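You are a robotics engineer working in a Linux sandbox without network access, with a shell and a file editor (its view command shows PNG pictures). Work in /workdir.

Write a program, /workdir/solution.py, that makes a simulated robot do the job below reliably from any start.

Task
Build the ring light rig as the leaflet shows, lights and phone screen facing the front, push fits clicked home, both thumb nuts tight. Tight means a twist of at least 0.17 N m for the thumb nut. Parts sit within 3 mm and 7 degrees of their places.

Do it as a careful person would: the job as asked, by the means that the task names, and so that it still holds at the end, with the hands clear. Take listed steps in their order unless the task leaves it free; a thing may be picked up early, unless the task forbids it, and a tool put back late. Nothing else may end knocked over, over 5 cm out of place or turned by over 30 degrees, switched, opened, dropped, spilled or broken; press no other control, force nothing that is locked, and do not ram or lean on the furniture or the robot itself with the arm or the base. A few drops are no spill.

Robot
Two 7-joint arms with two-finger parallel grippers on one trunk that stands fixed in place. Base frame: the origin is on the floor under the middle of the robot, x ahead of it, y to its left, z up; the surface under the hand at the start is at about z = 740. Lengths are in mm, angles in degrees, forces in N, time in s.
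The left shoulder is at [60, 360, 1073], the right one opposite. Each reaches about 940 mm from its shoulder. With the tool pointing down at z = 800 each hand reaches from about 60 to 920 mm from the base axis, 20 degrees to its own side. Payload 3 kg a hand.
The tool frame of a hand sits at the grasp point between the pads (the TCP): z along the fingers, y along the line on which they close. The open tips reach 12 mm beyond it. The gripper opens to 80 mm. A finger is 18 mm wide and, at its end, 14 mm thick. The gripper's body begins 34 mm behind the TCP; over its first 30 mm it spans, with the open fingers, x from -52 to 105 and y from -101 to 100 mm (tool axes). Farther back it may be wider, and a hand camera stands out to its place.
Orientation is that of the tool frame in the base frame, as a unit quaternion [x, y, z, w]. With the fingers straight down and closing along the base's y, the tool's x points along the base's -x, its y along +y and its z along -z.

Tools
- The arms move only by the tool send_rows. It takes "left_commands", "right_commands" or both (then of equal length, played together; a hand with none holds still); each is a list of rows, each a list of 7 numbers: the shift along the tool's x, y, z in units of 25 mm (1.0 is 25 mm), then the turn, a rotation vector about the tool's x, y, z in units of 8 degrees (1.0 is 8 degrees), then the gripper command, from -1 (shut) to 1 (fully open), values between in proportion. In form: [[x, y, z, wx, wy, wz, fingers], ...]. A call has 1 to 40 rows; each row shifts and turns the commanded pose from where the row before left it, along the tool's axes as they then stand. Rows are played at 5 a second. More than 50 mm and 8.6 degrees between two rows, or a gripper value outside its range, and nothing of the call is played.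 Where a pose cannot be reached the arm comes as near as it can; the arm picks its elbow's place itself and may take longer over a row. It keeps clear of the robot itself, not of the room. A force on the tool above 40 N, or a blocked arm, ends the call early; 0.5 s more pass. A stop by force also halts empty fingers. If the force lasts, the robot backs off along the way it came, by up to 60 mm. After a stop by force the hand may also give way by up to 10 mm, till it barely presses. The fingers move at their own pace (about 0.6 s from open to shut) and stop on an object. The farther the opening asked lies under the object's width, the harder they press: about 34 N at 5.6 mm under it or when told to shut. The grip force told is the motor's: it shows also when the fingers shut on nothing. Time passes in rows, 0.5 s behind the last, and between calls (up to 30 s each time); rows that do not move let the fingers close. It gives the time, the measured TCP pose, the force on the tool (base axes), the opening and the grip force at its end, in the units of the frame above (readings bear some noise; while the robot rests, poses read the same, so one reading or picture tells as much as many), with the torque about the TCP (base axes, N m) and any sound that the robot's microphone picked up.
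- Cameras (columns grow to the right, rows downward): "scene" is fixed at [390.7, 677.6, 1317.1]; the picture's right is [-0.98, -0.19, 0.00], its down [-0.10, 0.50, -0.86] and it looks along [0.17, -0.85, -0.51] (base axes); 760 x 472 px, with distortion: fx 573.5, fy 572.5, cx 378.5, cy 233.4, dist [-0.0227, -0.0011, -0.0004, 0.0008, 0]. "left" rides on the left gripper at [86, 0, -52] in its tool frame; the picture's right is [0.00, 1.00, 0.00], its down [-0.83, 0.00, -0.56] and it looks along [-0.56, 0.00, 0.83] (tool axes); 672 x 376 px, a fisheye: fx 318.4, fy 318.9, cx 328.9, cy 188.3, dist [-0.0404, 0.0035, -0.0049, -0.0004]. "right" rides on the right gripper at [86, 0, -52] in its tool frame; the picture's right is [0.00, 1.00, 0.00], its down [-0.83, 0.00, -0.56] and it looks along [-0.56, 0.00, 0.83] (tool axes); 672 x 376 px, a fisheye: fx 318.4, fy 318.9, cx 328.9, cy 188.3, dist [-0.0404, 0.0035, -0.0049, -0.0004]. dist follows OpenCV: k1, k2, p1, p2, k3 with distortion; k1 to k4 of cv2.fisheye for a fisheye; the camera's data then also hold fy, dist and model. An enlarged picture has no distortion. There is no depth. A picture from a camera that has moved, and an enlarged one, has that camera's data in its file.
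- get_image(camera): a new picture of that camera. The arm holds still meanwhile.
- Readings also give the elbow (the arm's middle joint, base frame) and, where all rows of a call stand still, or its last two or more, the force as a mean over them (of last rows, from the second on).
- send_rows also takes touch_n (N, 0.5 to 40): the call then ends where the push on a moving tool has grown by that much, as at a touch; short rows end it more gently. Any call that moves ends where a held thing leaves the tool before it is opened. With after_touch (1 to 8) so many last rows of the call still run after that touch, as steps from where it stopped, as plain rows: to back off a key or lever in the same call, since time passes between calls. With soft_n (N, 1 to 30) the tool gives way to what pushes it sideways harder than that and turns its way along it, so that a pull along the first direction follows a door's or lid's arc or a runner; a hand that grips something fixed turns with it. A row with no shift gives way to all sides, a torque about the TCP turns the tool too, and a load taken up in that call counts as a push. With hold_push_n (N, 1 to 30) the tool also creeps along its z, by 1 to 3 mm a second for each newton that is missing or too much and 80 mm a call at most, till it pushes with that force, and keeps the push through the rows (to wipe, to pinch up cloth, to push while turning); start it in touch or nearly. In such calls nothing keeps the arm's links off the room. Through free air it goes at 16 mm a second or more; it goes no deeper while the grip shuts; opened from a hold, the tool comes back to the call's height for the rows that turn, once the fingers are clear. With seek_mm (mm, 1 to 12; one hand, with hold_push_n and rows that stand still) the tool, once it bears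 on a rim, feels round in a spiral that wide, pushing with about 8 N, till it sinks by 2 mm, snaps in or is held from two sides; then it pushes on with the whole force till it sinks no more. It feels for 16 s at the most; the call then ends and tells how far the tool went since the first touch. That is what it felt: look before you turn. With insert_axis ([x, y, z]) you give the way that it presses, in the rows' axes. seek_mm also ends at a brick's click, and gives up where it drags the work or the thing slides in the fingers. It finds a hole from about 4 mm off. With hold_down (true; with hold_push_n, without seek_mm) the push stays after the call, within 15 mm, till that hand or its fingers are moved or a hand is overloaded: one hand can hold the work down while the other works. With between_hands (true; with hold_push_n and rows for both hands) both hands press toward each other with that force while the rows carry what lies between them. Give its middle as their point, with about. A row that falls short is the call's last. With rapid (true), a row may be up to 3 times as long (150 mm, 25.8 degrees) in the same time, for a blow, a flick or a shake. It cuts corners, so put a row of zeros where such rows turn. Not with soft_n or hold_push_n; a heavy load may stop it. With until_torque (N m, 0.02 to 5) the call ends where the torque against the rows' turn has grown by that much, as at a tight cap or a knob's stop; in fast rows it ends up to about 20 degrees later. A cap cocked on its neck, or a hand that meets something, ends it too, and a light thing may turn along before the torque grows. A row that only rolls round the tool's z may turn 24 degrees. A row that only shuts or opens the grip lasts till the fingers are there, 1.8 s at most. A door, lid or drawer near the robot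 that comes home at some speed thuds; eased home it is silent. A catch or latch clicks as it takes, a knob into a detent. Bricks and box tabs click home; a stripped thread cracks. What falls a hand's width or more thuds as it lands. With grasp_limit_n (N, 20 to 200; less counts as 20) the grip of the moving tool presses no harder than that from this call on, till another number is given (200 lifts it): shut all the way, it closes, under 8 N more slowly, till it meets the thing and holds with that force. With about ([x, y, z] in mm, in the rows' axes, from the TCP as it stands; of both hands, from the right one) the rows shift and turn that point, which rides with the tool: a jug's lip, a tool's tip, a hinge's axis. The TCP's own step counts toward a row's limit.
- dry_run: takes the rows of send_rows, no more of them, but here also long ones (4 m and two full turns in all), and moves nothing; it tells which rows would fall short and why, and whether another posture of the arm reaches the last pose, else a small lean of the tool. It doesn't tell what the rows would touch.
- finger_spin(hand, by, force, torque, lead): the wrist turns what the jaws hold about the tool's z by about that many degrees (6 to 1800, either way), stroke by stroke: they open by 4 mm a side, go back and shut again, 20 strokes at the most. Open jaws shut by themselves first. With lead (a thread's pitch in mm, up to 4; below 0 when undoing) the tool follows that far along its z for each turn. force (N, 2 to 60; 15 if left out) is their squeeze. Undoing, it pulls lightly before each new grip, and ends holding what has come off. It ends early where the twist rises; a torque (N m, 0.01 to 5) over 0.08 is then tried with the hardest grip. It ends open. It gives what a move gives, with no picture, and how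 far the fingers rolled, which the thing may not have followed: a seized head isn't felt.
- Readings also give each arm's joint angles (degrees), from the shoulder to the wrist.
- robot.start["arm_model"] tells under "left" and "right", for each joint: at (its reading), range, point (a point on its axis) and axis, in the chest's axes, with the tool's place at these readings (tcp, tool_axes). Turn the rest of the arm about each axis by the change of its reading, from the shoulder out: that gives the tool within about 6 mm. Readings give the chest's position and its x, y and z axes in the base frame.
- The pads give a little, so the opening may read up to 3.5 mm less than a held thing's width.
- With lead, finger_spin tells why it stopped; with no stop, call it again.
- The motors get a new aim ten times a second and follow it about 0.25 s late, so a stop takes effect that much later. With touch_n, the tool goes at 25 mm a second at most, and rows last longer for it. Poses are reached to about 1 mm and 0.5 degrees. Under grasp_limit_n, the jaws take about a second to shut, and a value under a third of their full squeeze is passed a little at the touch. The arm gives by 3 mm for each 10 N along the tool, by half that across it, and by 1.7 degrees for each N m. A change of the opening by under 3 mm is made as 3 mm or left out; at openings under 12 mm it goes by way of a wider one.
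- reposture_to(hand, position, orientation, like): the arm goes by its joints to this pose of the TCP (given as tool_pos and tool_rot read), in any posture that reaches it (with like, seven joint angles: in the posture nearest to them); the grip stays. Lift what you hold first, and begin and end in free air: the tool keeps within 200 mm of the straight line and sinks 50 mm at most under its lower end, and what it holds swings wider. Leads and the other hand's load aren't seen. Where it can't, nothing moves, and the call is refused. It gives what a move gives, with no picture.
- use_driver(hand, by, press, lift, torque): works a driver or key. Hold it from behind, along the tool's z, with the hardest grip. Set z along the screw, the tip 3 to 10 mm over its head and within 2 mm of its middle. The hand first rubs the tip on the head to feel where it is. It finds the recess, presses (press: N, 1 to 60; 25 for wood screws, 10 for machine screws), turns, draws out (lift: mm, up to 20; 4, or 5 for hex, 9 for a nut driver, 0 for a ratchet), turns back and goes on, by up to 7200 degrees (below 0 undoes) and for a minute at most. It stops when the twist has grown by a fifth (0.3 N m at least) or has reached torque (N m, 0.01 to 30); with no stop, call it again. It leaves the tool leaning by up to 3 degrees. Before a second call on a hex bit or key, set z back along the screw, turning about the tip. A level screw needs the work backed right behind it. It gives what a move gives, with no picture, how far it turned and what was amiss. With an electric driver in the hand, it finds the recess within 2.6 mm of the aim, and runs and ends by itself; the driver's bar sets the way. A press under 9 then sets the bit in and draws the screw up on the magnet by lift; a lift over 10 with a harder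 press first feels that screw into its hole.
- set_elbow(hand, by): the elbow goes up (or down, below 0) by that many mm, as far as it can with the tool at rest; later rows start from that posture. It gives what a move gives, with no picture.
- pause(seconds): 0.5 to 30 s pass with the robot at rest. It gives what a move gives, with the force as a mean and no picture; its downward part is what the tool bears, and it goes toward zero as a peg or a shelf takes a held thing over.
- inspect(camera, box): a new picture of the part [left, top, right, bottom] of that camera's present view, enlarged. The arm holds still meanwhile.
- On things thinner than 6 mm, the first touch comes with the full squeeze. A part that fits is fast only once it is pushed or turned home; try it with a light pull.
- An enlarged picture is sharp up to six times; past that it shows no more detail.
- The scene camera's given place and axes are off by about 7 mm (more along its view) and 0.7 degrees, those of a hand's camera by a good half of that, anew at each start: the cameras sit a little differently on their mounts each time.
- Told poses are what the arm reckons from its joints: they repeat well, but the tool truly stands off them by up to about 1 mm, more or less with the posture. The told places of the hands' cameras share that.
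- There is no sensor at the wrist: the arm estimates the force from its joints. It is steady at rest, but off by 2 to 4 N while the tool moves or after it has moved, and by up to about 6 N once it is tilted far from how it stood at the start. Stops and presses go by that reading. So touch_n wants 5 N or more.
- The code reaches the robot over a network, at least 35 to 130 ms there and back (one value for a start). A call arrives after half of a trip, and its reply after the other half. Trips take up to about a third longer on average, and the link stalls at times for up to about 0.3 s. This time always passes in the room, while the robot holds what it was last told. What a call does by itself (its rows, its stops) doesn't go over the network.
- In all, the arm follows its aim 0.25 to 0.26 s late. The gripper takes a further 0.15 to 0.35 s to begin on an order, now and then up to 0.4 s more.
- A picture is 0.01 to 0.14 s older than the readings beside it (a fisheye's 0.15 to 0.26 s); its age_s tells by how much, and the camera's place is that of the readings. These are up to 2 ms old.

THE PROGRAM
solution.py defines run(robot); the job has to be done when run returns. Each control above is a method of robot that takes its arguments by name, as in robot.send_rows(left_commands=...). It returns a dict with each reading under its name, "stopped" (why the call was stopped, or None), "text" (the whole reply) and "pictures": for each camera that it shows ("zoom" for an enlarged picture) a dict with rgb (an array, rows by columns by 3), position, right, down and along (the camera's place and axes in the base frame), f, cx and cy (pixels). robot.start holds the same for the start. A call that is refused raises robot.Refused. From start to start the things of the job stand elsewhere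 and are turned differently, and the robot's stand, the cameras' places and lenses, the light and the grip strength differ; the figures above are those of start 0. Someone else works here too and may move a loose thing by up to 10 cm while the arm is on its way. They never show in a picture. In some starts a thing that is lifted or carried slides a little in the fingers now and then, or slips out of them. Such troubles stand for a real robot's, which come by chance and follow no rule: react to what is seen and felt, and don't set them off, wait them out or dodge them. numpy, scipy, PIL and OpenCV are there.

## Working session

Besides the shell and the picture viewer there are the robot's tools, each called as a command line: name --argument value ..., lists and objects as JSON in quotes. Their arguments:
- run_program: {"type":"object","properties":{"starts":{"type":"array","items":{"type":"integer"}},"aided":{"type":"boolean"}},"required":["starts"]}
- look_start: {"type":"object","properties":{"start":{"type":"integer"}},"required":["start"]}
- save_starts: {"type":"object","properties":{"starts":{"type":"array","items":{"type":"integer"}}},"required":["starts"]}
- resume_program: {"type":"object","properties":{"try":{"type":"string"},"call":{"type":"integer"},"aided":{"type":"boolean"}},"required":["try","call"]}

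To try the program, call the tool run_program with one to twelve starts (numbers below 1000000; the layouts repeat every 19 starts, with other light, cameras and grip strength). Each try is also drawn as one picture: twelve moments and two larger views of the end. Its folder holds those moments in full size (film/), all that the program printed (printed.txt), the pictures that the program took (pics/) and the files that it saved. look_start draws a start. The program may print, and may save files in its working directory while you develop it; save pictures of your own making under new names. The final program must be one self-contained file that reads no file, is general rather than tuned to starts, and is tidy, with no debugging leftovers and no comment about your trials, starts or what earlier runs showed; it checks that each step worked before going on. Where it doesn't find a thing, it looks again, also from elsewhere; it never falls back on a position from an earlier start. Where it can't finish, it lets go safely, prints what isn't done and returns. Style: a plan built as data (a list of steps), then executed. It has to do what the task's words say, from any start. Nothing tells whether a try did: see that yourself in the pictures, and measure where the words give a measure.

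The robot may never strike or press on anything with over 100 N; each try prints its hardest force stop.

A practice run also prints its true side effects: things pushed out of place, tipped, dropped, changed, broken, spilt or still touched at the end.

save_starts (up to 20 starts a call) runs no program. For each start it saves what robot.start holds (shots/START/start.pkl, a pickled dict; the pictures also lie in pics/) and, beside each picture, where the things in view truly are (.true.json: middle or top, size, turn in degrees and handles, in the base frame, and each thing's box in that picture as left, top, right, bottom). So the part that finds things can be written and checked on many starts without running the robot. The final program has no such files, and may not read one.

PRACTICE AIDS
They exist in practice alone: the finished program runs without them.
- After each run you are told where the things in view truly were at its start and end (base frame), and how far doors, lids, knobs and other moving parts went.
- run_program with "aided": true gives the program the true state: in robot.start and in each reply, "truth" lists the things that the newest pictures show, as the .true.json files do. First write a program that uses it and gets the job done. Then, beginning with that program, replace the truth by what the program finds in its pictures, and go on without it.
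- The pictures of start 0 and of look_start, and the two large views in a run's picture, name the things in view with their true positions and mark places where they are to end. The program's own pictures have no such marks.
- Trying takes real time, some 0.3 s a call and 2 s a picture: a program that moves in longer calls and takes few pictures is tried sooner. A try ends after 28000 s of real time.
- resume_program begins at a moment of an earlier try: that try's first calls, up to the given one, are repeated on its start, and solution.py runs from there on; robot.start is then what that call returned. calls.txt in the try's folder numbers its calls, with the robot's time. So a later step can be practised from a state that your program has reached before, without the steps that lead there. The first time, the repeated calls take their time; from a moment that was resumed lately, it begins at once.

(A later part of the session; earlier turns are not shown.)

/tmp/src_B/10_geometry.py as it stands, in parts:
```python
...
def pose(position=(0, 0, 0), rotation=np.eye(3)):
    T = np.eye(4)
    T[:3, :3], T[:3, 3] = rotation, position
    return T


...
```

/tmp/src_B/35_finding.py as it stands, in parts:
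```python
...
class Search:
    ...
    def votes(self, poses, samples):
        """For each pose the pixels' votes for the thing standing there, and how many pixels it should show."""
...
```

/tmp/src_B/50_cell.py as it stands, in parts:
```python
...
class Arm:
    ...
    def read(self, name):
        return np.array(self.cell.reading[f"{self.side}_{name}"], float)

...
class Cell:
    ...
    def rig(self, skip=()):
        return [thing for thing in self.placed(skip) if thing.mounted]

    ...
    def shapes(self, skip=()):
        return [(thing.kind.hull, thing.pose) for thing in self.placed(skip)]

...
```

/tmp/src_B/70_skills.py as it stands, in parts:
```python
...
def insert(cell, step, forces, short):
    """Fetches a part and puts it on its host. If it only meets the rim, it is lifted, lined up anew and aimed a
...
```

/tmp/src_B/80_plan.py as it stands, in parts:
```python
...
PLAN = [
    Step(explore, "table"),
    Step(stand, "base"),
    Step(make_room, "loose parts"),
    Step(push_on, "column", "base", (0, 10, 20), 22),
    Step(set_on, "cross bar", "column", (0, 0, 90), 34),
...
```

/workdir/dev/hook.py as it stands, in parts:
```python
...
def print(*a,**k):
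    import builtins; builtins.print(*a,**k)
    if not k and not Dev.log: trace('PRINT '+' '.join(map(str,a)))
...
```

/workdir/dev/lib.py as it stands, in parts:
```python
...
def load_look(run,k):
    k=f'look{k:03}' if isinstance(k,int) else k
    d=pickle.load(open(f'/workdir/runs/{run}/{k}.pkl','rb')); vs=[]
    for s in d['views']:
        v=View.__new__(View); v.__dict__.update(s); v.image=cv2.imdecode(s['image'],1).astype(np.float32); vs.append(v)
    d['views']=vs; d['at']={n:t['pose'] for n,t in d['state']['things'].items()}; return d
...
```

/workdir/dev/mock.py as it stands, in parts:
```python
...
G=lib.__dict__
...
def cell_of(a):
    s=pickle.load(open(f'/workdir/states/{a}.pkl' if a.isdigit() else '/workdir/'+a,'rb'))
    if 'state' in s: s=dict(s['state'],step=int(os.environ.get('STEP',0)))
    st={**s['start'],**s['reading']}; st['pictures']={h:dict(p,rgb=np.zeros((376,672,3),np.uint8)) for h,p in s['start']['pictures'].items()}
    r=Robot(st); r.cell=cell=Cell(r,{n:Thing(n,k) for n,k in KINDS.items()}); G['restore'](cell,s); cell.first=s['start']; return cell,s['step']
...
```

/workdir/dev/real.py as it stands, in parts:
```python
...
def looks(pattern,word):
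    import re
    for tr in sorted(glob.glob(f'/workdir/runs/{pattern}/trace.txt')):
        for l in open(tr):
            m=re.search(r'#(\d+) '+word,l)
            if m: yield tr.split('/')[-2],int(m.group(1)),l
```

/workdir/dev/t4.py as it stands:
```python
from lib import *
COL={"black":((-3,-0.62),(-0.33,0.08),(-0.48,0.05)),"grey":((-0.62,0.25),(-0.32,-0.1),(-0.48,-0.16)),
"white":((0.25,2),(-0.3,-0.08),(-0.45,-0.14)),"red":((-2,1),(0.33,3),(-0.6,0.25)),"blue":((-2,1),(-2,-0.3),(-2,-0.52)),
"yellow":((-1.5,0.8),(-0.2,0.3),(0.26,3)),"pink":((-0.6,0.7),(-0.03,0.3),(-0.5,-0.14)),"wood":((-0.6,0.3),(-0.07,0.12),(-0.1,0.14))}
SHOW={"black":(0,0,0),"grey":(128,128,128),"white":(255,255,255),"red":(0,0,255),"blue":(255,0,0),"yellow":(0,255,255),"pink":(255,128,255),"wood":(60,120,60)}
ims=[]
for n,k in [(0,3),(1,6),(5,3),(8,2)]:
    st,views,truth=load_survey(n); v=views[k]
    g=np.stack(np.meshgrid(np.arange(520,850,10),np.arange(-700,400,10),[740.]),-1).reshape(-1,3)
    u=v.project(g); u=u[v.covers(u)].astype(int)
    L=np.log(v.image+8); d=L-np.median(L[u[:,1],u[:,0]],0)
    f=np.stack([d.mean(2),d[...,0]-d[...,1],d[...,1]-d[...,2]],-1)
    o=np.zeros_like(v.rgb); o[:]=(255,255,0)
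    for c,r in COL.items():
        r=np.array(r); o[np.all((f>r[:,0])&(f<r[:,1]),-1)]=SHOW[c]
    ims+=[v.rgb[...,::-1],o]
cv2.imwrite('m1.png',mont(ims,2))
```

```bash
cd /workdir && ls dev; cat dev/build.py dev/mock.py; cat dev/trace*.py 2>/dev/null | head -120
```

```text
armlit.py
ba.py
ba0.pkl
ba0.py
ba1.pkl
ba1.py
base.py
build.py
c1.py
c2.py
c3.py
c4.py
c5.py
c6.py
costs.py
dims.py
e1.py
e2.py
e3.py
e4.py
e5.py
e6.py
e7.py
e8.py
g1.py
geometry_ba.py
head.py
hook.py
k1.py
k2.py
leafrow0.png
leafrow1.png
leafrow2.png
lib.py
m1.png
m2.png
m3.png
m4.png
m5.png
mock.py
mont.py
o1.txt
o2.txt
ov.sh
pics.py
plot.py
real.py
st.py
sub.py
t1.py
t10.py
t11.py
t2.py
t3.py
t4.py
t5.py
t6.py
t7.py
t8.py
t9.py
tr.sh
tri.py
views_ba.py
x1.py
x2.py
x3.py
"""build.py final | dev [stop=K] [resume=runs/xxx/stateK.pkl] [extra=file] [raw=0]"""
import sys,glob,re,pickle,base64,zlib
opt=dict(a.split('=') for a in sys.argv[2:])
s=''.join(open(f).read() for f in sorted(glob.glob('/workdir/src/*.py')))
if sys.argv[1]=='final':
    s=''.join(l for l in s.splitlines(True) if not l.rstrip().endswith('# dev'))
else:
    s+='\n\n'+open('/workdir/dev/hook.py').read()
    if 'stop' in opt: s+=f"Dev.stop={opt['stop']}\n"
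    if 'raw' in opt: s+=f"Dev.raw={opt['raw']}\n"
    if 'resume' in opt:
        b=open(opt['resume'],'rb').read(); print('resume at call',pickle.loads(b)['calls'])
        s+=f"Dev.resume=pickle.loads(zlib.decompress(base64.b64decode({base64.b64encode(zlib.compress(b))!r})))\n"
    if 'extra' in opt: s+=open(opt['extra']).read()
compile(s,'solution','exec'); open('/workdir/solution.py','w').write(s); print(len(s.splitlines()),'lines')
"""mock.py N|statefile... [-v]: kinematic dry run of the whole plan from a state after the survey; perception is stubbed"""
import os,sys,types,time
os.makedirs('/tmp/mock',exist_ok=True); sys.path.insert(0,'/workdir/dev')
import lib
from lib import *
G=lib.__dict__
exec(open('/workdir/dev/hook.py').read(),G); Dev=G['Dev']; os.chdir('/tmp/mock'); Dev.log=sys.stdout
VERB='-v' in sys.argv
class Robot:
    class Refused(Exception): pass
    def __init__(s,st):
        s.start=st; s.rd={k:v for k,v in st.items() if k not in('pictures','truth')}; s.K={h:Kinematics(st,h) for h in SIDES}; s.n=0; s.reps=0; s.cell=None
    def put(s,h,T,q):
        q,ok=s.K[h].solve(T[None],q,20,relax=0.0)
        if not ok[0]: print('  !! unreachable',h,T[:3,3])
        s.rd[h+'_tool_pos']=T[:3,3].tolist(); s.rd[h+'_tool_rot']=Rotation.from_matrix(T[:3,:3]).as_quat().tolist(); s.rd[h+'_joint angles']=q[0].tolist()
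    def out(s,dt,**k): s.n+=1; s.rd['clock']+=dt; return {**s.rd,'stopped':None,'text':'','heard':None,**k}
    def reposture_to(s,hand,position,orientation,like):
        s.reps+=1; s.put(hand,pose(position,Rotation.from_quat(orientation).as_matrix()),np.array(like)); return s.out(3)
    def pause(s,seconds): return s.out(seconds)
    def finger_spin(s,**k): return s.out(10,stopped='torque asked')
    def send_rows(s,touch_n=None,seek_mm=None,**k):
        more={}
        for h in SIDES:
            rows=k.get(h+'_commands')
            if rows:
                T=pose(s.rd[h+'_tool_pos'],Rotation.from_quat(s.rd[h+'_tool_rot']).as_matrix()); arm=s.cell.arms[SIDES.index(h)]
                for r in rows:
                    N=T@from_twist(np.r_[np.array(r[:3])*25,np.array(r[3:6])*8])
                    if touch_n and arm.load and (N@inverse(arm.grasp))[2,3]<Robot.floor: more=dict(stopped='touch',heard='snap' if touch_n>25 else None); break
                    T=N
                s.put(h,T,np.array(s.rd[h+'_joint angles'])); w=(rows[-1][6]+1)*40; held=Robot.width.get(h,0)
                s.rd[h+'_grip_width']=max(w,held); s.rd[h+'_finger_force']=30*(w<held); n=len(rows)
                if w>held+3: Robot.width[h]=0
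                if not arm.load and (w==0 or (touch_n or 0)>15): more['heard']='snap'
        return s.out(0.6+0.2*n,**more)
Robot.width={}
_take=Arm.take
def take(self,thing,grasp,width): Robot.width[self.side]=width-1; _take(self,thing,grasp,width)
Arm.take=take
def wrap(name,before):
    f=G[name]
    def g(*a,**k): before(*a,**k); return f(*a,**k)
    G[name]=g
wrap('hand_over',lambda g,t:print('  [handover',g.load.name,end='] '))
wrap('put_aside',lambda g,t=None:print('  [put aside',g.load.name,end='] '))
wrap('lay_down',lambda a,p:(setattr(Robot,'floor',p[2,3]-0.5),print(f'<{a.load.name[:6]} to {p[0,3]:.0f},{p[1,3]:.0f}>',end=' ')))
wrap('line_up',lambda a,s:setattr(Robot,'floor',task_of(a.cell,s).goal[2,3]-0.5))
def height(cell,step):
    p=cell.things[step.part]; p.pose=cell.things[step.host].pose@shift(*step.seat); return 0,p.pose
Arm.look=lambda s,p=None:None
G.update(look_closer=lambda a,t:0,locate=lambda a,t:True,measure=lambda arm,host,*a:host.pose,height_on_host=height,trace_look=lambda *a:0,slides=lambda *a:[],
  fit=lambda guesses,*a,**k:Fit([g.pose for g in guesses],np.ones(len(guesses)),None))
def quiet(t):
    if ' at [' in t and '-b' in sys.argv: print(t,end='; ')
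    if t.startswith('route'): print(t[6],t.split()[2],end=' ')
if not VERB: G.update(trace_call=lambda *a:0,trace=quiet)
KINDS={n:kind_of(n) for n,_ in THINGS}
def cell_of(a):
    s=pickle.load(open(f'/workdir/states/{a}.pkl' if a.isdigit() else '/workdir/'+a,'rb'))
    if 'state' in s: s=dict(s['state'],step=int(os.environ.get('STEP',0)))
    st={**s['start'],**s['reading']}; st['pictures']={h:dict(p,rgb=np.zeros((376,672,3),np.uint8)) for h,p in s['start']['pictures'].items()}
    r=Robot(st); r.cell=cell=Cell(r,{n:Thing(n,k) for n,k in KINDS.items()}); G['restore'](cell,s); cell.first=s['start']; return cell,s['step']
if __name__=='__main__':
    for a in [a for a in sys.argv[1:] if a[0]!='-']:
        cell,k=cell_of(a); t0=time.time(); r=cell.robot; print('==',a,end=' ')
        for step in PLAN[k:]:
            if a.isdigit(): pickle.dump(dict(G['state_of'](cell),step=PLAN.index(step),start=cell.first),open(f'/workdir/mstates/{a}_{PLAN.index(step)}.pkl','wb'))
            if not carry_out(cell,step): print('FAILED',step.part); break
        finish(cell); print('| calls',r.n,'repostures',r.reps,'clock %.0f cpu %.0f'%(r.rd['clock'],time.time()-t0),'base',to_twist(cell.things['base'].pose)[[0,1,5]].round())
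```

```bash
cd /workdir && cat dev/hook.py; cat dev/real.py; cat /tmp/t5.py; cat dev/sub.py dev/ov.sh dev/tr.sh; ls runs | tr '\n' ' '
```

```text
# ---- development hooks
import pickle, base64, time, zlib
DEBUG = False
np.set_printoptions(precision=2, suppress=True, linewidth=200)
class Dev: calls=0; pics=0; clock=0; truth=[]; resume=None; stop=None; start=None; raw=True; log=None
def trace(text): print(f"[{Dev.calls} t{Dev.clock:.0f}] {text}",file=Dev.log or open('trace.txt','a'),flush=True)
def print(*a,**k):
    import builtins; builtins.print(*a,**k)
    if not k and not Dev.log: trace('PRINT '+' '.join(map(str,a)))
def trace_call(cell, control, a):
    r=cell.reading; Dev.clock=r['clock']
    if control=='pause': return
    side=a.get('hand') or ('left' if 'left_commands' in a else 'right'); arm=cell.arms[SIDES.index(side)]
    rows=a.get(side+'_commands')
    extra={k:v for k,v in a.items() if k not in('hand','left_commands','right_commands','position','orientation','like')}
    trace(f"  {side[0]} {control[:6]} {len(rows) if rows else ''} {extra or ''} -> {r[side+'_tool_pos']} F{r[side+'_ft_force']} M{r[side+'_moment']} w{r[side+'_grip_width']}/{r[side+'_finger_force']:.0f}"
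          +(f" dq{np.abs(arm.joints-a['like']).max():.0f}" if 'like' in a else '')+(f" HEARD {r['heard']}" if r.get('heard') else '')+(f" STOP {r['stopped'].replace('the force on the tool changed by as much as was asked','touch').split('; the commanded')[0].replace('stopped in ','')[:150]}" if r['stopped'] else ''))
TRUE_NAME={'base':'weighted base','phone':'pink phone','column':'square column','first thumb nut':'thumb nut','second thumb nut':'thumb nut'}
def true_gap(thing,T):
    if T is None: return 'NONE'
    m=apply(T,thing.kind.hull.middle); c=[t for t in Dev.truth if t['name']==TRUE_NAME.get(thing.name,thing.name)]
    if not c: return ''
    t=min(c,key=lambda t:np.linalg.norm(m-t['centre'])); return f"vs truth {(m-t['centre']).round(1)} (z {t['foot_top_z']} yaw {t['yaw']} tilt {t['tilt']})"
def draw(view,items,others):
    im=np.ascontiguousarray(view.image[...,::-1].astype(np.uint8))
    for i,(sh,T) in enumerate(items):
        for u in view.project(apply(T,sh.edge[view.visible_edges(sh,T,items[:i]+items[i+1:]+others)])):
            cv2.circle(im,tuple((u*16).astype(int).tolist()),14,[(0,255,0),(255,0,255)][i%2],-1,cv2.LINE_AA,4)
    return im
def trace_look(cell, views, things, poses, text):
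    Dev.pics+=1
    trace(f"#{Dev.pics} {text}: "+'; '.join(f"{t.name} {'' if T is None else apply(T,t.kind.hull.middle).round(1)} {true_gap(t,T)}" for t,T in zip(things,poses)))
    items=[(t.kind.shape,T) for t,T in zip(things,poses) if T is not None]
    ims=[draw(v,items,cell.shapes(things)) for v in views]; h=max(i.shape[0] for i in ims)
    cv2.imwrite(f"look{Dev.pics:03}.jpg",np.hstack([np.pad(i,((0,h-i.shape[0]),(0,0),(0,0))) for i in ims]))
    keep(f"look{Dev.pics:03}",cell,views,dict(things=[t.name for t in things],poses=poses))
def keep(name,cell,views,more):
    if Dev.raw:
        slim=[{k:(cv2.imencode('.jpg',v.astype(np.uint8),[1,97])[1] if k=='image' else v) for k,v in view.__dict__.items() if k!='hues'} for view in views]
        pickle.dump(dict(views=slim,state=state_of(cell),truth=Dev.truth,**more),open(name+'.pkl','wb'))
def trace_survey(cell, views):
    Dev.pics+=1
    trace(f"#{Dev.pics} survey table {cell.table[0]} mounts {[to_twist(a.mount).round(1) for a in cell.arms]}")
    trace('; '.join(t.name[:9]+' '+(true_gap(t,t.pose).split('(')[0][9:] or ('NONE' if t.pose is None else str(apply(t.pose,t.kind.hull.middle).round()))) for t in cell.things.values()))
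    ims=[draw(v,[(t.kind.shape,t.pose) for t in cell.placed()],[]) for v in views]; ims+=[0*ims[0]]*(len(ims)%2)
    cv2.imwrite(f"look{Dev.pics:03}.jpg",np.vstack([np.hstack(ims[k:k+2]) for k in range(0,len(ims),2)]))
    keep(f"look{Dev.pics:03}",cell,views,{})
def state_of(cell):
    return dict(things={n:{k:v for k,v in t.__dict__.items() if k!='kind'} for n,t in cell.things.items()},table=cell.table,explored=not cell.unexplored,calls=Dev.calls,pics=Dev.pics,start=Dev.start,
        reading={k:v for k,v in cell.reading.items() if k not in('pictures','truth','text')},
        arms=[dict(mount=a.mount,wood=a.wood,opening=a.opening,grasp=a.grasp,held_width=a.held_width,sure=a.sure,load=a.load and a.load.name) for a in cell.arms])
def restore(cell,s):
    for n,d in s['things'].items(): cell.things[n].__dict__.update(d)
    cell.table=s['table']
    if s['explored']: cell.unexplored=[]
    for a,d in zip(cell.arms,s['arms']):
        a.__dict__.update(d); a.load=d['load'] and cell.things[d['load']]
def trace_step(cell, step):
    k=PLAN.index(step)
    if Dev.resume:
        if k<Dev.resume['step']: return True
        restore(cell,Dev.resume); Dev.pics=Dev.resume['pics']; cell.moving=True; Dev.resume=None
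    if Dev.stop is not None and k>Dev.stop: return True
    trace(f"===== step {k} {step.part} (cpu {time.process_time():.0f})")
    pickle.dump(dict(state_of(cell),step=k),open(f'state{k}.pkl','wb'))
class Proxy:
    def __init__(s,robot):
        s.r=robot; s.Refused=robot.Refused; s.start=dict(robot.start)
        if Dev.resume: s.start={**Dev.resume['start'],**Dev.resume['reading']}; Dev.calls=Dev.resume['calls']
        Dev.start={k:v for k,v in s.start.items() if k not in('truth','text')}
        Dev.start['pictures']={h:{k:v for k,v in s.start['pictures'][h].items() if k!='rgb'} for h in SIDES}
        s.start['pictures']={h:dict(p,rgb=np.zeros((376,672,3),np.uint8)) for h,p in Dev.start['pictures'].items()}
    def __getattr__(s,name):
        def f(**a):
            try: r=getattr(s.r,name)(**a)
            except s.Refused as e:
                trace(f"REFUSED {name} {e} { {k:np.round(v,2).tolist() for k,v in a.items() if k in('position','orientation','like')} } from {getattr(s,'last',None)}"); raise
            Dev.calls+=1
            if 'left_joint angles' in r: s.last=[r[h+'_joint angles'] for h in SIDES]
            if r.get('truth'): Dev.truth=r['truth']+[t for t in Dev.truth if t['name'] not in [u['name'] for u in r['truth']]]
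            return r
        return f
_run=run
def run(robot): _run(Proxy(robot))
"""the mock's cell with the real perception"""
from mock import *
for _f in ('30_views','65_looking'): exec(compile(open(f'/workdir/src/{_f}.py').read(),_f,'exec'),G)
G['trace']=lambda t:0
def looks(pattern,word):
    import re
    for tr in sorted(glob.glob(f'/workdir/runs/{pattern}/trace.txt')):
        for l in open(tr):
            m=re.search(r'#(\d+) '+word,l)
            if m: yield tr.split('/')[-2],int(m.group(1)),l
import sys; sys.path.insert(0,'/workdir/dev')
from real import *
exec(open('/tmp/t4.py').read().split('# all searches of batch A')[1].split('for run')[0])
for run,k,l in looks('029*','survey'):
    if k<3: continue
    cell,_=cell_of(f'runs/{run}/look{k:03}.pkl'); d=load_look(run,k); t0=time.time(); out=[]
    for t in cell.things.values():
        if t.kind.pinches and not t.mounted and not cell.holder(t):
            keep=t.pose; old=err(t,d['truth']); t.pose=None; G['find'](cell,t,d['views']); new=err(t,d['truth'])
            if new=='NONE' or min(new)>4 or t.mounted: out.append((t.name,old,new,t.mounted))
            t.pose=keep; t.mounted=False
    print(run[9:],k,len(d['views']),out,f'{time.time()-t0:.0f}s',flush=True)
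import re
def sub(f,a,b):
    f='/workdir/'+f; s=open(f).read(); assert s.count(a)==1,(f,s.count(a),a); open(f,'w').write(s.replace(a,b))
def put(f,name,text):
    """replaces a top-level def/class (or appends it)"""
    f='/workdir/'+f; s=open(f).read(); text=text.strip('\n')+'\n\n\n' if text.strip() else ''
    m=re.search(rf'^(def|class) {name}\b.*?(?=^\S|\Z)',s,re.S|re.M)
    open(f,'w').write(s[:m.start()]+text+s[m.end():] if m else s+text)
#!/bin/bash
# ov.sh run : overview of a trace
grep -E "=====|PRINT|route|base at|HEARD (pop|thud)|REFUSED|sits|left the tool|force on the tool (is|was|rose)|blocked" /workdir/runs/$1/trace.txt | sed -E "s/ +/ /g; s/, / /g; s/\(cpu [0-9]+\)//; s/ t[0-9]+\]/]/" | grep -v "base at" | cut -c1-${2:-130}
#!/bin/bash
# tr.sh run from-pattern to-pattern [width]
grep -v -E "repost[^S]*$" /workdir/runs/$1/trace.txt | sed -E "s/\(z \[[^)]*\]( yaw [-0-9.]+ tilt [0-9]+)\)/\1/g; s/\{'touch_n': ([0-9.]+)\}/T\1/; s/ +/ /g; s/, / /g; s/send_r //; s/ \((left|right) hand\)//; s/vs truth/vs/g; s/ t[0-9]+\]/]/" | awk -v a="$2" -v b="$3" '$0~a{p=1} b!=""&&$0~b{p=0} p' | cut -c1-${4:-200}
002_start0 003_start0 004_start0 005_start4 006_start2 007_start2 008_start2 009_start0 010_start0 011_start0 011_start1 011_start2 011_start3 011_start4 011_start5 011_start6 011_start7 011_start8 011_start9 012_start1 013_start1 014_start1 015_start1 016_start1 017_start1 018_start1 019_start1 020_start1 021_start1 022_start1 023_start1 024_start0 024_start2 024_start3 024_start5 025_start0 026_start10 026_start11 026_start12 026_start13 026_start14 026_start15 026_start16 026_start4 026_start6 026_start7 026_start8 026_start9 027_start10 027_start4 027_start6 027_start8 028_start8 029_start17 029_start18 029_start19 029_start20 029_start21 029_start22 029_start24 029_start26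 029_start28 029_start30 029_start31 029_start6 030_start17 030_start18 030_start21 030_start23 030_start27 030_start30 
```

```bash
cd /workdir && grep -n "thud" runs/0[12]*/trace.txt runs/030*/trace.txt | cut -c1-260 | head -60
```

```text
runs/017_start1/trace.txt:36:[439 t1276]   l send_r 31 {'touch_n': 23} -> [767.5, -101.3, 916.1] F[-1.5, 2.0, 1.6] M[-0.34, 0.19, -0.24] w24.8/0 HEARD thud STOP row 3 (left hand): the held thing left the tool
runs/017_start1/trace.txt:85:[495 t1371]   l send_r 31 {'touch_n': 23} -> [768.7, -95.3, 915.6] F[-2.9, 0.7, -0.4] M[0.11, -0.12, 0.06] w24.8/0 HEARD thud STOP row 21 (left hand): the held thing left the tool
runs/017_start1/trace.txt:127:[545 t1457]   r send_r 32 {'touch_n': 23} -> [772.1, -104.4, 912.6] F[-0.1, -1.4, -0.4] M[0.21, -0.19, 0.24] w24.8/0 HEARD thud STOP row 22 (right hand): the held thing left the tool
runs/020_start1/trace.txt:16:[418 t1248]   l send_r 1  -> [772.6, -101.7, 983.2] F[-1.8, 1.8, 0.6] M[-0.2, 0.04, -0.48] w30.0/0 HEARD thud
runs/024_start3/trace.txt:343:[399 t1034]   r finger  {'by': 80, 'lead': 1.0, 'torque': 0.25} -> [738.1, -127.9, 888.0] F[0.4, -1.1, -0.6] M[-0.03, 0.01, -0.22] w39.5/0 HEARD thud
runs/027_start8/trace.txt:279:[324 t710]   r repost   -> [611.7, -167.0, 901.0] F[0.3, -0.5, -0.7] M[-0.02, 0.02, 0.08] w0.0/18 dq0 HEARD thud STOP stopped (right hand): the held thing left the tool
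runs/030_start17/trace.txt:277:[305 t619]   l finger  {'by': 80, 'lead': 1.0, 'torque': 0.25} -> [618.3, 36.5, 890.6] F[1.3, 0.2, -0.9] M[-0.22, 0.08, 0.02] w40.9/0 HEARD thud, thud
```

```bash
cd /workdir && sed -n 250,290p runs/030_start17/trace.txt | sed -E "s/ +/ /g" | cut -c1-230; echo ------; sed -n 325,352p runs/024_start3/trace.txt | sed -E "s/ +/ /g" | cut -c1-230
```

```text
[275 t494] first thumb nut sits [-0.5 0.2 6. -0.8 0.1 0. ]
[276 t500] l send_r 14 {'touch_n': 8.0} -> [618.9, 37.7, 918.7] F[1.5, -0.6, -1.4] M[-0.08, 0.15, 0.02] w41.4/0
[278 t503] l send_r 4 {'touch_n': 8.0} -> [618.0, 36.3, 893.4] F[-1.2, -0.2, -1.3] M[0.02, -0.21, 0.03] w41.4/0
[280 t505] l send_r 1 {'touch_n': 8.0} -> [618.6, 37.0, 893.6] F[0.0, -0.2, -1.2] M[-0.01, -0.03, 0.08] w41.4/0
[282 t507] l send_r 2 -> [617.9, 37.5, 894.0] F[0.2, -0.2, -1.5] M[0.04, -0.01, -0.03] w41.4/0
[283 t515] l finger {'by': 80, 'lead': 1.0, 'torque': 0.25} -> [618.5, 36.9, 893.9] F[1.2, 0.6, 0.3] M[-0.26, 0.24, -0.05] w41.4/0
[284 t517] l send_r 5 -> [618.2, 36.4, 893.0] F[1.7, 0.2, -1.1] M[-0.06, 0.05, -0.1] w41.4/0
[285 t525] l finger {'by': 80, 'lead': 1.0, 'torque': 0.25} -> [618.4, 36.7, 892.9] F[-0.4, -1.0, -0.8] M[0.03, -0.17, -0.03] w41.2/0
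[286 t526] l send_r 5 -> [618.3, 36.7, 893.9] F[1.1, 0.6, -0.3] M[-0.26, 0.14, -0.11] w41.2/0
[287 t534] l finger {'by': 80, 'lead': 1.0, 'torque': 0.25} -> [618.5, 36.6, 893.8] F[0.2, -0.7, -0.3] M[0.07, -0.12, -0.14] w38.6/0
[288 t536] l send_r 5 -> [617.5, 37.3, 893.4] F[-0.5, 0.6, -1.8] M[-0.2, -0.27, 0.1] w41.6/0
[289 t544] l finger {'by': 80, 'lead': 1.0, 'torque': 0.25} -> [618.5, 37.1, 892.5] F[0.6, -0.4, -0.8] M[-0.12, 0.12, -0.02] w40.7/0
[290 t546] l send_r 5 -> [618.5, 37.1, 893.1] F[-0.8, -0.9, -0.3] M[0.09, -0.03, 0.01] w40.7/0
[291 t553] l finger {'by': 80, 'lead': 1.0, 'torque': 0.25} -> [618.4, 36.7, 893.2] F[1.3, -0.9, -0.7] M[0.01, 0.14, -0.08] w41.4/0
[292 t555] l send_r 5 -> [617.8, 36.5, 892.4] F[0.9, -1.0, -1.2] M[0.11, 0.28, -0.05] w41.4/0
[293 t562] l finger {'by': 80, 'lead': 1.0, 'torque': 0.25} -> [617.9, 36.6, 892.5] F[-0.1, -0.8, -1.2] M[-0.1, 0.03, -0.02] w41.2/0
[294 t564] l send_r 5 -> [617.9, 37.2, 891.9] F[0.1, 0.2, -0.5] M[-0.22, 0.01, 0.04] w41.2/0
[295 t572] l finger {'by': 80, 'lead': 1.0, 'torque': 0.25} -> [618.6, 37.0, 892.3] F[0.7, 0.6, -0.8] M[0.05, 0.1, 0.11] w38.6/0
[296 t574] l send_r 5 -> [617.6, 36.2, 891.6] F[-0.3, -1.7, -1.8] M[-0.03, -0.12, 0.11] w41.6/0
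[297 t582] l finger {'by': 80, 'lead': 1.0, 'torque': 0.25} -> [618.0, 36.7, 891.5] F[0.2, -0.4, -1.5] M[-0.02, -0.02, 0.01] w40.7/0
[298 t583] l send_r 5 -> [618.1, 36.7, 891.8] F[0.5, -0.6, -1.8] M[-0.08, 0.13, 0.22] w40.7/0
[299 t591] l finger {'by': 80, 'lead': 1.0, 'torque': 0.25} -> [618.6, 36.6, 892.0] F[0.2, -1.0, -0.9] M[-0.08, -0.08, -0.07] w41.4/0
[300 t593] l send_r 5 -> [618.2, 36.5, 891.9] F[0.6, -0.9, -1.7] M[-0.03, -0.04, 0.03] w41.4/0
[301 t600] l finger {'by': 80, 'lead': 1.0, 'torque': 0.25} -> [617.8, 36.9, 891.9] F[1.4, -0.7, -1.2] M[-0.02, 0.06, -0.06] w41.2/0
[302 t602] l send_r 5 -> [618.6, 36.6, 891.3] F[-0.7, 1.0, -0.8] M[-0.06, 0.0, -0.14] w41.2/0
[303 t610] l finger {'by': 80, 'lead': 1.0, 'torque': 0.25} -> [618.9, 36.6, 891.5] F[0.2, -1.2, 0.1] M[-0.06, -0.01, -0.09] w39.6/0
[304 t612] l send_r 5 -> [618.0, 36.4, 890.9] F[0.5, -1.2, -1.4] M[-0.05, -0.04, -0.08] w39.6/0
[305 t619] l finger {'by': 80, 'lead': 1.0, 'torque': 0.25} -> [618.3, 36.5, 890.6] F[1.3, 0.2, -0.9] M[-0.22, 0.08, 0.02] w40.9/0 HEARD thud, thud
[306 t621] l send_r 5 -> [617.7, 36.6, 891.0] F[0.8, -1.3, -1.8] M[-0.01, 0.24, -0.18] w40.9/0
[307 t629] l finger {'by': 80, 'lead': 1.0, 'torque': 0.25} -> [619.4, 36.7, 891.0] F[0.2, -0.7, -0.8] M[-0.12, 0.11, 0.02] w38.4/0
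[308 t631] l send_r 5 -> [617.6, 36.7, 890.8] F[-0.1, -0.4, -0.9] M[-0.18, -0.14, -0.12] w41.4/0
[309 t638] l finger {'by': 80, 'lead': 1.0, 'torque': 0.25} -> [618.9, 37.0, 891.2] F[1.0, -0.3, -0.5] M[-0.11, 0.25, -0.1] w39.6/0
[310 t640] l send_r 5 -> [618.9, 37.0, 890.6] F[-0.4, -0.5, -1.3] M[-0.08, -0.09, 0.05] w39.6/0
[311 t647] l finger {'by': 80, 'lead': 1.0, 'torque': 0.25} -> [619.3, 36.8, 890.6] F[0.0, -0.1, -0.9] M[-0.05, -0.1, 0.12] w39.6/0
[312 t649] l send_r 5 -> [618.6, 36.3, 891.2] F[0.9, 1.1, 0.3] M[-0.27, -0.04, -0.07] w39.6/0
[313 t657] l finger {'by': 80, 'lead': 1.0, 'torque': 0.25} -> [619.2, 36.3, 890.8] F[-0.5, 0.5, 0.4] M[-0.28, -0.13, -0.07] w38.4/0
[314 t659] l send_r 5 -> [618.3, 36.5, 890.5] F[1.0, -1.7, 0.1] M[0.12, 0.13, -0.02] w41.4/0
[315 t666] l finger {'by': 80, 'lead': 1.0, 'torque': 0.25} -> [619.2, 36.6, 891.6] F[0.3, 0.4, -0.8] M[-0.28, 0.0, -0.11] w39.3/0
[316 t668] l send_r 5 -> [618.4, 36.9, 889.4] F[0.5, 0.0, -1.2] M[-0.18, 0.06, -0.05] w39.3/0
[317 t676] l finger {'by': 80, 'lead': 1.0, 'torque': 0.25} -> [618.9, 36.7, 889.8] F[0.1, -0.3, -0.5] M[-0.3, 0.11, 0.01] w39.6/0
[318 t678] l send_r 5 -> [618.2, 36.8, 889.3] F[-1.7, 0.2, -0.1] M[-0.28, -0.06, -0.02] w39.6/0
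------
[381 t951] r finger {'by': 80, 'lead': 1.0, 'torque': 0.25} -> [738.3, -128.5, 887.6] F[-0.8, -1.0, -1.3] M[0.09, -0.16, -0.04] w38.4/0
[382 t952] r send_r 4 -> [738.0, -128.7, 887.9] F[1.3, -1.5, -0.3] M[0.16, 0.22, 0.06] w41.4/0
[383 t960] r finger {'by': 80, 'lead': 1.0, 'torque': 0.25} -> [738.7, -128.1, 887.8] F[0.4, -1.0, -0.5] M[0.09, 0.0, -0.06] w38.4/0
[384 t962] r send_r 4 -> [738.3, -128.5, 888.2] F[0.1, -0.4, -1.4] M[0.19, 0.14, -0.03] w41.4/0
[385 t969] r finger {'by': 80, 'lead': 1.0, 'torque': 0.25} -> [738.7, -128.5, 888.2] F[1.3, -0.4, 0.0] M[0.05, 0.23, -0.13] w39.5/0
[386 t971] r send_r 4 -> [737.5, -128.3, 888.3] F[0.1, -1.4, 0.5] M[0.16, -0.01, -0.01] w39.5/0
[387 t979] r finger {'by': 80, 'lead': 1.0, 'torque': 0.25} -> [737.8, -128.2, 888.3] F[1.3, -1.5, -1.1] M[0.18, 0.13, 0.06] w38.4/0
[388 t980] r send_r 4 -> [738.1, -128.3, 887.0] F[0.5, -1.1, 0.3] M[0.08, 0.07, 0.03] w41.4/0
[389 t988] r finger {'by': 80, 'lead': 1.0, 'torque': 0.25} -> [738.3, -128.3, 887.4] F[1.0, -1.8, -1.1] M[0.09, 0.14, 0.06] w38.4/0
[390 t989] r send_r 4 -> [738.4, -128.5, 887.9] F[0.6, -1.2, -0.3] M[0.07, 0.05, -0.15] w41.4/0
[391 t997] r finger {'by': 80, 'lead': 1.0, 'torque': 0.25} -> [738.7, -128.9, 888.0] F[0.1, -1.6, -0.1] M[0.06, -0.03, -0.06] w39.5/0
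[392 t999] r send_r 4 -> [738.1, -128.4, 887.7] F[-0.3, -1.0, -0.9] M[0.01, -0.06, -0.14] w39.5/0
[393 t1006] r finger {'by': 80, 'lead': 1.0, 'torque': 0.25} -> [738.2, -128.2, 887.9] F[1.0, -1.1, 0.9] M[0.13, 0.21, -0.05] w39.5/0
[394 t1008] r send_r 4 -> [738.1, -128.4, 887.4] F[0.8, -0.8, -1.9] M[-0.02, 0.11, -0.07] w39.5/0
[395 t1016] r finger {'by': 80, 'lead': 1.0, 'torque': 0.25} -> [738.5, -128.5, 887.8] F[-0.3, -2.1, 0.2] M[0.3, -0.12, -0.07] w40.3/0
[396 t1017] r send_r 4 -> [738.1, -128.4, 887.6] F[0.0, -1.3, -0.3] M[0.09, -0.1, -0.02] w40.3/0
[397 t1025] r finger {'by': 80, 'lead': 1.0, 'torque': 0.25} -> [738.1, -128.4, 887.9] F[0.4, -0.7, -0.3] M[0.13, 0.16, -0.05] w39.5/0
[398 t1026] r send_r 4 -> [738.1, -128.2, 887.6] F[-1.0, -0.6, -1.1] M[0.02, -0.24, -0.03] w39.5/0
[399 t1034] r finger {'by': 80, 'lead': 1.0, 'torque': 0.25} -> [738.1, -127.9, 888.0] F[0.4, -1.1, -0.6] M[-0.03, 0.01, -0.22] w39.5/0 HEARD thud
[400 t1035] r send_r 4 -> [738.2, -128.6, 887.9] F[0.6, -0.6, -0.7] M[-0.06, 0.11, -0.12] w39.5/0
[401 t1043] r finger {'by': 80, 'lead': 1.0, 'torque': 0.25} -> [737.7, -128.9, 887.5] F[0.8, -2.5, -0.1] M[0.21, -0.02, 0.01] w38.4/0
[402 t1045] r send_r 4 -> [738.1, -128.2, 887.3] F[-0.8, -0.6, 0.1] M[-0.02, 0.03, -0.01] w41.4/0
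[403 t1067] r finger {'by': 80, 'lead': 1.0, 'torque': 0.25} -> [737.8, -127.7, 886.4] F[1.1, -0.5, 0.8] M[0.18, 0.25, 0.14] w38.1/0
[404 t1068] r send_r 3 -> [738.6, -128.2, 887.6] F[1.1, -0.8, -0.8] M[-0.02, -0.03, -0.15] w41.2/0
[405 t1076] r finger {'by': 80, 'lead': 1.0, 'torque': 0.25} -> [738.0, -129.1, 887.6] F[1.0, -1.4, -0.1] M[0.04, 0.03, 0.0] w38.4/0
[406 t1078] r send_r 4 -> [737.9, -128.1, 887.1] F[0.8, -1.1, -0.3] M[0.04, 0.05, 0.04] w41.2/0
[407 t1086] r finger {'by': 80, 'lead': 1.0, 'torque': 0.25} -> [738.1, -127.9, 887.9] F[0.8, -1.1, 0.0] M[0.16, -0.01, -0.11] w38.4/0
[408 t1087] r send_r 4 -> [739.0, -128.8, 887.7] F[0.3, 0.6, -0.7] M[-0.02, 0.02, -0.11] w41.2/0
```

```bash
cd /workdir && dev/ov.sh 024_start3 150 | head -50; python3 /tmp/tt.py 024_start3 "fill light" | head -20; cat /tmp/tt.py
```

```text
[0] ===== step 0 table 
[31] ===== step 1 base 
[31] route right 0.0 grasp [ 0. 10. 34.] [ 0. -0. -1.] w16
[46] ===== step 2 column 
[46] route right 0.0 grasp [ 0. 0. 105.] [ 0. -0. -1.] w14
[82] column sits [-0.2 -0. 0.6 -0.1 -0.3 0.2]
[82] ===== step 3 cross bar 
[82] route right 4.5 grasp [-112. 0. 16.] [ 0.3 0. -1. ] w36
[117] cross bar sits [ 0.7 0. -0.5 -0. -0.2 0.2]
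[117] ===== step 4 microphone holder 
[117] route right 0.7 grasp [-56. 0. 25.] [ 0. 0. -1.] w30
[151] microphone holder sits [-0.2 0.8 -0.4 0.1 0.1 0.6]
[151] ===== step 5 fill light 
[151] route right 0.0 grasp [50. 0. 36.] [ 0. 0. -1.] w26
[182] fill light sits [-0.4 0. -0.2 -0. 0.1 0.6]
[182] ===== step 6 first thumb nut 
[182] route right 1.0 grasp [ 0. 0. 21.] [ 0. -0. -1.] w25
[191] r repost -> [629.7 -263.8 853.3] F[0.4 -1.4 0.8] M[0.12 -0.01 -0.2] w0.0/23 dq17 STOP stopped (right hand): the held thing left the tool
[191] PRINT first thumb nut: the first thumb nut slipped out of the fingers
[208] route right 1.0 grasp [ 0. 0. 21.] [ 0. -0. -1.] w25
[246] first thumb nut sits [-1.1 0.3 -3.9 0.3 -0. 0. ]
[339] first thumb nut sits [-1.1 0.1 -3.7 0.4 0.2 -0. ]
[339] PRINT first thumb nut: the first thumb nut is not tight yet
[345] first thumb nut sits [-1.1 0.1 -3.7 0.4 0.2 -0. ]
[399] r finger {'by': 80 'lead': 1.0 'torque': 0.25} -> [738.1 -127.9 888.0] F[0.4 -1.1 -0.6] M[-0.03 0.01 -0.22] w39.5/0 HEARD thud
[440] first thumb nut sits [-0.8 0.6 -4.1 0.1 0.2 0. ]
[440] PRINT first thumb nut: the first thumb nut is not tight yet
[447] first thumb nut sits [-0.6 0.7 -4. 0.3 0.1 0. ]
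[542] first thumb nut sits [-0.8 0.4 -3.9 0.6 0.2 -0. ]
[542] PRINT first thumb nut: the first thumb nut is not tight yet
[548] first thumb nut sits [-0.8 0.4 -3.9 0.4 0.2 -0. ]
[643] first thumb nut sits [-1.4 0.1 7.8 -2.5 1.2 -0. ]
[643] PRINT first thumb nut: the first thumb nut is not tight yet
[643] ===== step 7 second thumb nut 
[643] route right 2.2 grasp [ 0. -5. 20.] [ 0. 0.5 -0.9] w25
[687] second thumb nut sits [ 0. 0. 6.3 -0. -0.1 -0. ]
[758] second thumb nut sits [ 0. -0.1 0.2 -0.2 -0. -0. ]
[758] ===== step 8 microphone 
[758] route right 2.6 grasp [ 0. -6. 58.] [ 0. 0.7 -0.7] w22
[794] microphone sits [-0.4 -0.4 16.1 0.5 -0.3 0. ]
[810] microphone sits [-0. 0.1 2.3 -0.1 -0.7 0. ]
[810] PRINT microphone: the microphone has not clicked home
[814] microphone sits [-0.1 0.4 0.8 0.6 -0.1 0. ]
[814] ===== step 9 foam windshield 
[814] route left 1.4 grasp [ 0. 0. 22.] [ 0. 0.7 -0.7] w38
[821] l send_r 1 -> [705.1 228.9 759.2] F[-3.5 1.8 -3.7] M[0.01 -0.2 0.59] w34.7/0 STOP row 1 (left hand): the held thing left the tool
[851] PRINT foam windshield: the foam windshield cannot be made out in the fingers
[860] route left 1.4 grasp [ 0. 0. 22.] [ 0. 0.7 -0.7] w38
[867] l send_r 1 -> [632.3 254.4 758.8] F[-2.7 0.4 -4.4] M[0.02 -0.04 0.4] w26.0/4 STOP row 1 (left hand): the held thing left the tool
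[869] PRINT the fingers shut to 26 mm and did not find the foam windshield
001 18 [([643.0, 71.0, 766.0], 6.0, 0)]
018 166 [([826.0, -278.0, 937.0], -59.0, 0)]
019 172 [([824.0, -276.0, 919.0], -59.0, 3)]
020 182 [([827.0, -280.0, 883.0], -59.0, 3)]
026 246 [([825.0, -279.0, 888.0], -59.0, 0)]
027 339 [([825.0, -279.0, 888.0], -60.0, 0)]
029 440 [([1004.0, 161.0, 754.0], -128.0, 91)]
import sys,glob,pickle
run,name=sys.argv[1:3]; last=None
for f in sorted(glob.glob(f'/workdir/runs/{run}/look*.pkl')):
    d=pickle.load(open(f,'rb')); t=[(t['centre'],t['yaw'],t['tilt']) for t in d['truth'] if t['name']==name]
    if t!=last: print(f[-7:-4],d['state']['calls'],t); last=t
```

```bash
cd /workdir && sed -n 1,200p src/30_views.py | grep -n -A48 "^def fit" | head -80; cat /tmp/t4.py | head -30
cat > /tmp/t6.py <<'EOF'
import sys; sys.path.insert(0,'/workdir/dev')
from real import *
exec(open('/tmp/t4.py').read().split('# all searches of batch A')[1].split('for run')[0])
for pat in ('026*','027*','029*','030*'):
  for run,k,l in looks(pat,'survey'):
    if k<3: continue
    try: cell,_=cell_of(f'runs/{run}/look{k:03}.pkl'); d=load_look(run,k)
    except Exception as e: print(run,k,'ERR',e); continue
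    out=[]
    for t in cell.rig():
        if t.name not in ('base','column'):
            r=G['fit']([G['lying'](t.kind,t.pose,3)],d['views'],cell.shapes([t]))
            v,s=G['Search'](t.kind,d['views'],[],cell.table).votes(t.pose[None],3000)
            out.append(f"{t.name[:5]+t.name[-3:]} {r.support[0]:.2f}/{v[0]/(s[0]+1e-9):.2f}")
    if out: print(run,k,len(d['views']),*out,flush=True)
EOF
export OMP_NUM_THREADS=1 OPENBLAS_NUM_THREADS=1; timeout 500 python3 /tmp/t6.py 2>&1 | cut -c1-250 | head -50
```

```text
142:def fit(guesses, views, others=(), reach=8.0, shake=(0.7, 0.1), mount=(0.01, 0.01)):
143-    """Fits shapes to the views' edges. A guess, and the placed shapes that ride on it, may be off by its spread
144-    (a twist in its frame), each view by `shake` and each hand's camera by `mount` (mm, degrees). Gives the poses,
145-    the share of each guess's edges that the pictures bear out, and the twists that correct the two cameras."""
146-    spread = np.concatenate([guess.spread for guess in guesses] + [np.repeat(shake, 3)] * len(views) + [np.repeat(mount, 3)] * 2)
147-    values = np.zeros((len(spread) // 6, 6))
148-    moved = lambda i, T: guesses[i].frame @ from_twist(values[i]) @ inverse(guesses[i].frame) @ T
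149-    members = [(i, shape, T) for i, guess in enumerate(guesses) for shape, T in [guess[:2], *guess.riders]]
150-    support = np.zeros((len(guesses), 2))
151-    for stage in np.geomspace(reach, 1.5, 3):
152-        shapes, traced, traces = [(shape, moved(i, T)) for i, shape, T in members], values.copy(), []
153-        for k, view in enumerate(views, len(guesses)):
154-            arm = len(values) - 2 + SIDES.index(view.side)
155-            view = view.moved(values[k] + values[arm])
156-            for n, (shape, T) in enumerate(shapes):
157-                i, index = members[n][0], view.visible_edges(shape, T, shapes[:n] + shapes[n + 1:] + list(others))
158-                if len(index):
159-                    trace = Trace(view, shape, T, index, 1.5 * stage)
160-                    slopes = np.hstack([trace.slopes(guesses[i].frame)] + 2 * [-trace.slopes(view.camera)])
161-                    traces.append((trace, slopes, (6 * np.array([[i], [k], [arm]]) + np.arange(6)).ravel()))
162-        for width in stage * np.geomspace(0.6, 0.2, 8):
163-            normal, pull = np.diag(spread ** -2.0), values.ravel() / spread ** 2
164-            support[:] = 0
165-            for trace, slopes, columns in traces:
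166-                gap, borne = trace.match(slopes @ (values - traced).ravel()[columns], width)
167-                weight = trace.share * borne / (borne + 0.15) / np.maximum(2 * width, 1.5 * trace.pixel) ** 2
168-                normal[np.ix_(columns, columns)] += slopes.T @ (slopes * weight[:, None])
169-                pull[columns] += slopes.T @ (weight * gap)
170-                support[columns[0] // 6] += np.array([borne, np.ones(len(borne))]) @ (trace.share / np.maximum(trace.pixel, 0.5))
171-            values = values - np.linalg.solve(normal, pull).reshape(-1, 6)
172-    return Fit([moved(i, guess.pose) for i, guess in enumerate(guesses)], support[:, 0] / (support[:, 1] + 5), values[-2:])
173-
174-
import sys; sys.path.insert(0,'/workdir/dev')
from real import *
# all searches of batch A
def err(t,truth):
    if t.pose is None: return 'NONE'
    n=G['TRUE_NAME'].get(t.name,t.name); m=apply(t.pose,t.kind.hull.middle)
    return [round(np.linalg.norm(m-u['centre'])) for u in truth if u['name']==n]
for run,k,l in looks('029*','search'):
    cell,_=cell_of(f'runs/{run}/look{k:03}.pkl'); d=load_look(run,k); t=cell.things[d['things'][0]]; t0=time.time()
    before=load_look(run,k-1)['at'][t.name]; old=err(t,d['truth']); t.pose=before
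    G['find'](cell,t,d['views'],G['near'](t,170)); print(run[9:],k,t.name,old,err(t,d['truth']),t.mounted,f'{time.time()-t0:.0f}s',flush=True)
027_start4 16 5 crossbar 0.54/0.89
027_start8 27 5 crossbar 0.49/0.35 microder 0.41/0.67 fill ght 0.54/0.91 firstnut 0.46/0.53
027_start8 29 5 crossbar 0.51/0.39 microder 0.44/0.66 fill ght 0.51/0.91 firstnut 0.52/0.53
029_start17 33 5 crossbar 0.40/0.25 microder 0.38/0.50 fill ght 0.44/0.44 firstnut 0.43/0.59 seconnut 0.53/0.50
029_start17 40 5 crossbar 0.40/0.24 microder 0.37/0.52 fill ght 0.43/0.46 firstnut 0.41/0.56 seconnut 0.51/0.51
029_start17 45 5 crossbar 0.40/0.23 microder 0.37/0.52 fill ght 0.43/0.47 firstnut 0.42/0.54 seconnut 0.53/0.50
029_start17 48 5 crossbar 0.39/0.23 microder 0.37/0.52 fill ght 0.43/0.47 firstnut 0.42/0.55 seconnut 0.52/0.51
029_start19 29 5 crossbar 0.50/0.37 microder 0.42/0.55 fill ght 0.50/0.76 firstnut 0.50/0.62
029_start20 48 5 crossbar 0.52/0.30 microder 0.41/0.35 fill ght 0.54/0.68 microone 0.40/-0.92 foam eld 0.55/0.52 firstnut 0.42/0.55 seconnut 0.51/0.57
029_start24 24 5 crossbar 0.36/0.40 microder 0.37/0.76 fill ght 0.45/0.74
029_start26 14 5 crossbar 0.50/0.94
029_start28 24 5 crossbar 0.35/0.42 microder 0.42/0.75 fill ght 0.46/0.78
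030_start17 37 5 crossbar 0.46/0.38 microder 0.35/0.51 fill ght 0.20/-0.18 firstnut 0.46/0.65
030_start17 38 8 crossbar 0.46/0.39 microder 0.36/0.53 fill ght 0.20/-0.20 firstnut 0.48/0.65
030_start17 39 5 crossbar 0.47/0.38 microder 0.36/0.53 fill ght 0.22/-0.18 firstnut 0.44/0.64
030_start17 40 8 crossbar 0.46/0.39 microder 0.37/0.54 fill ght 0.21/-0.20 firstnut 0.47/0.64
030_start17 41 5 crossbar 0.46/0.37 microder 0.37/0.53 fill ght 0.23/-0.18 firstnut 0.44/0.67
030_start17 42 8 crossbar 0.46/0.38 microder 0.37/0.54 fill ght 0.22/-0.20 firstnut 0.47/0.65
030_start17 43 5 crossbar 0.47/0.38 microder 0.35/0.52 fill ght 0.22/-0.18 firstnut 0.44/0.63
030_start17 44 8 crossbar 0.47/0.38 microder 0.36/0.53 fill ght 0.21/-0.19 firstnut 0.47/0.64
030_start17 45 5 crossbar 0.46/0.37 microder 0.37/0.52 fill ght 0.20/-0.19 firstnut 0.45/0.65
030_start17 46 8 crossbar 0.46/0.38 microder 0.36/0.53 fill ght 0.21/-0.20 firstnut 0.47/0.65
030_start17 47 5 crossbar 0.46/0.38 microder 0.36/0.52 fill ght 0.22/-0.19 firstnut 0.44/0.70
030_start17 48 8 crossbar 0.46/0.39 microder 0.37/0.53 fill ght 0.21/-0.20 firstnut 0.47/0.67
030_start17 49 5 crossbar 0.47/0.39 microder 0.37/0.51 fill ght 0.24/-0.18 firstnut 0.44/0.66
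030_start17 50 8 crossbar 0.46/0.39 microder 0.37/0.53 fill ght 0.22/-0.20 firstnut 0.47/0.65
```

```bash
cd /workdir && cat > /tmp/t6.py <<'EOF'
import sys; sys.path.insert(0,'/workdir/dev')
from real import *
exec(open('/tmp/t4.py').read().split('# all searches of batch A')[1].split('for run')[0])
for pat in ('026*','027*','029*','030*'):
  for run,k,l in looks(pat,'survey'):
    if k<3 or (run=='030_start17' and k>37): continue
    cell,_=cell_of(f'runs/{run}/look{k:03}.pkl'); d=load_look(run,k)
    out=[]
    for s in PLAN:
        if s.host and not cell.things[s.part].mounted and cell.things[s.host].mounted:
            t=cell.things[s.part]; T=G['task_of'](cell,s).goal
            r=G['fit']([G['lying'](t.kind,T,3)],d['views'],cell.shapes([t]))
            v,sh=G['Search'](t.kind,d['views'],[],cell.table).votes(T[None],3000)
            out.append(f"{t.name[:5]+t.name[-3:]} {r.support[0]:.2f}/{v[0]/(sh[0]+1e-9):.2f}")
    if out: print(run,k,len(d['views']),*out,flush=True)
EOF
export OMP_NUM_THREADS=1 OPENBLAS_NUM_THREADS=1; timeout 500 python3 /tmp/t6.py 2>&1 | cut -c1-250 | head -50
```

```text
027_start4 16 5 microder 0.24/-0.98 fill ght 0.22/-0.02 firstnut 0.14/-0.96 seconnut 0.12/-0.97 ring ght 0.13/-0.52 phonedle 0.21/-0.30
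027_start8 27 5 seconnut 0.21/-0.97 microone 0.21/-0.60 ring ght 0.16/-0.38 phonedle 0.22/-0.17
027_start8 29 5 seconnut 0.22/-0.97 microone 0.21/-0.69 ring ght 0.18/-0.41 phonedle 0.23/-0.22
029_start17 33 5 microone 0.27/-0.52 ring ght 0.12/-0.69 phonedle 0.13/-0.51
029_start17 40 5 microone 0.28/-0.52 ring ght 0.13/-0.69 phonedle 0.13/-0.51
029_start17 45 5 microone 0.26/-0.53 ring ght 0.12/-0.69 phonedle 0.14/-0.51
029_start17 48 5 microone 0.28/-0.53 ring ght 0.12/-0.69 phonedle 0.14/-0.51
029_start19 29 5 seconnut 0.19/-0.98 microone 0.18/-0.51 ring ght 0.14/-0.57 phonedle 0.16/-0.30
029_start20 48 5 ring ght 0.15/-0.47 phonedle 0.16/-0.20
029_start24 24 5 firstnut 0.22/-0.95 seconnut 0.18/-0.95 microone 0.24/-0.51 ring ght 0.15/-0.41 phonedle 0.18/-0.34
029_start26 14 5 microder 0.17/-0.99 fill ght 0.22/-0.04 firstnut 0.19/-0.98 seconnut 0.14/-0.96 ring ght 0.17/-0.18 phonedle 0.18/-0.34
029_start28 24 5 firstnut 0.21/-0.94 seconnut 0.18/-0.99 microone 0.25/-0.61 ring ght 0.15/-0.36 phonedle 0.18/-0.32
030_start17 11 5 crossbar 0.11/-0.34 ring ght 0.12/-0.65
030_start17 37 5 seconnut 0.23/-0.27 microone 0.21/-0.48 ring ght 0.12/-0.64 phonedle 0.15/-0.49
```

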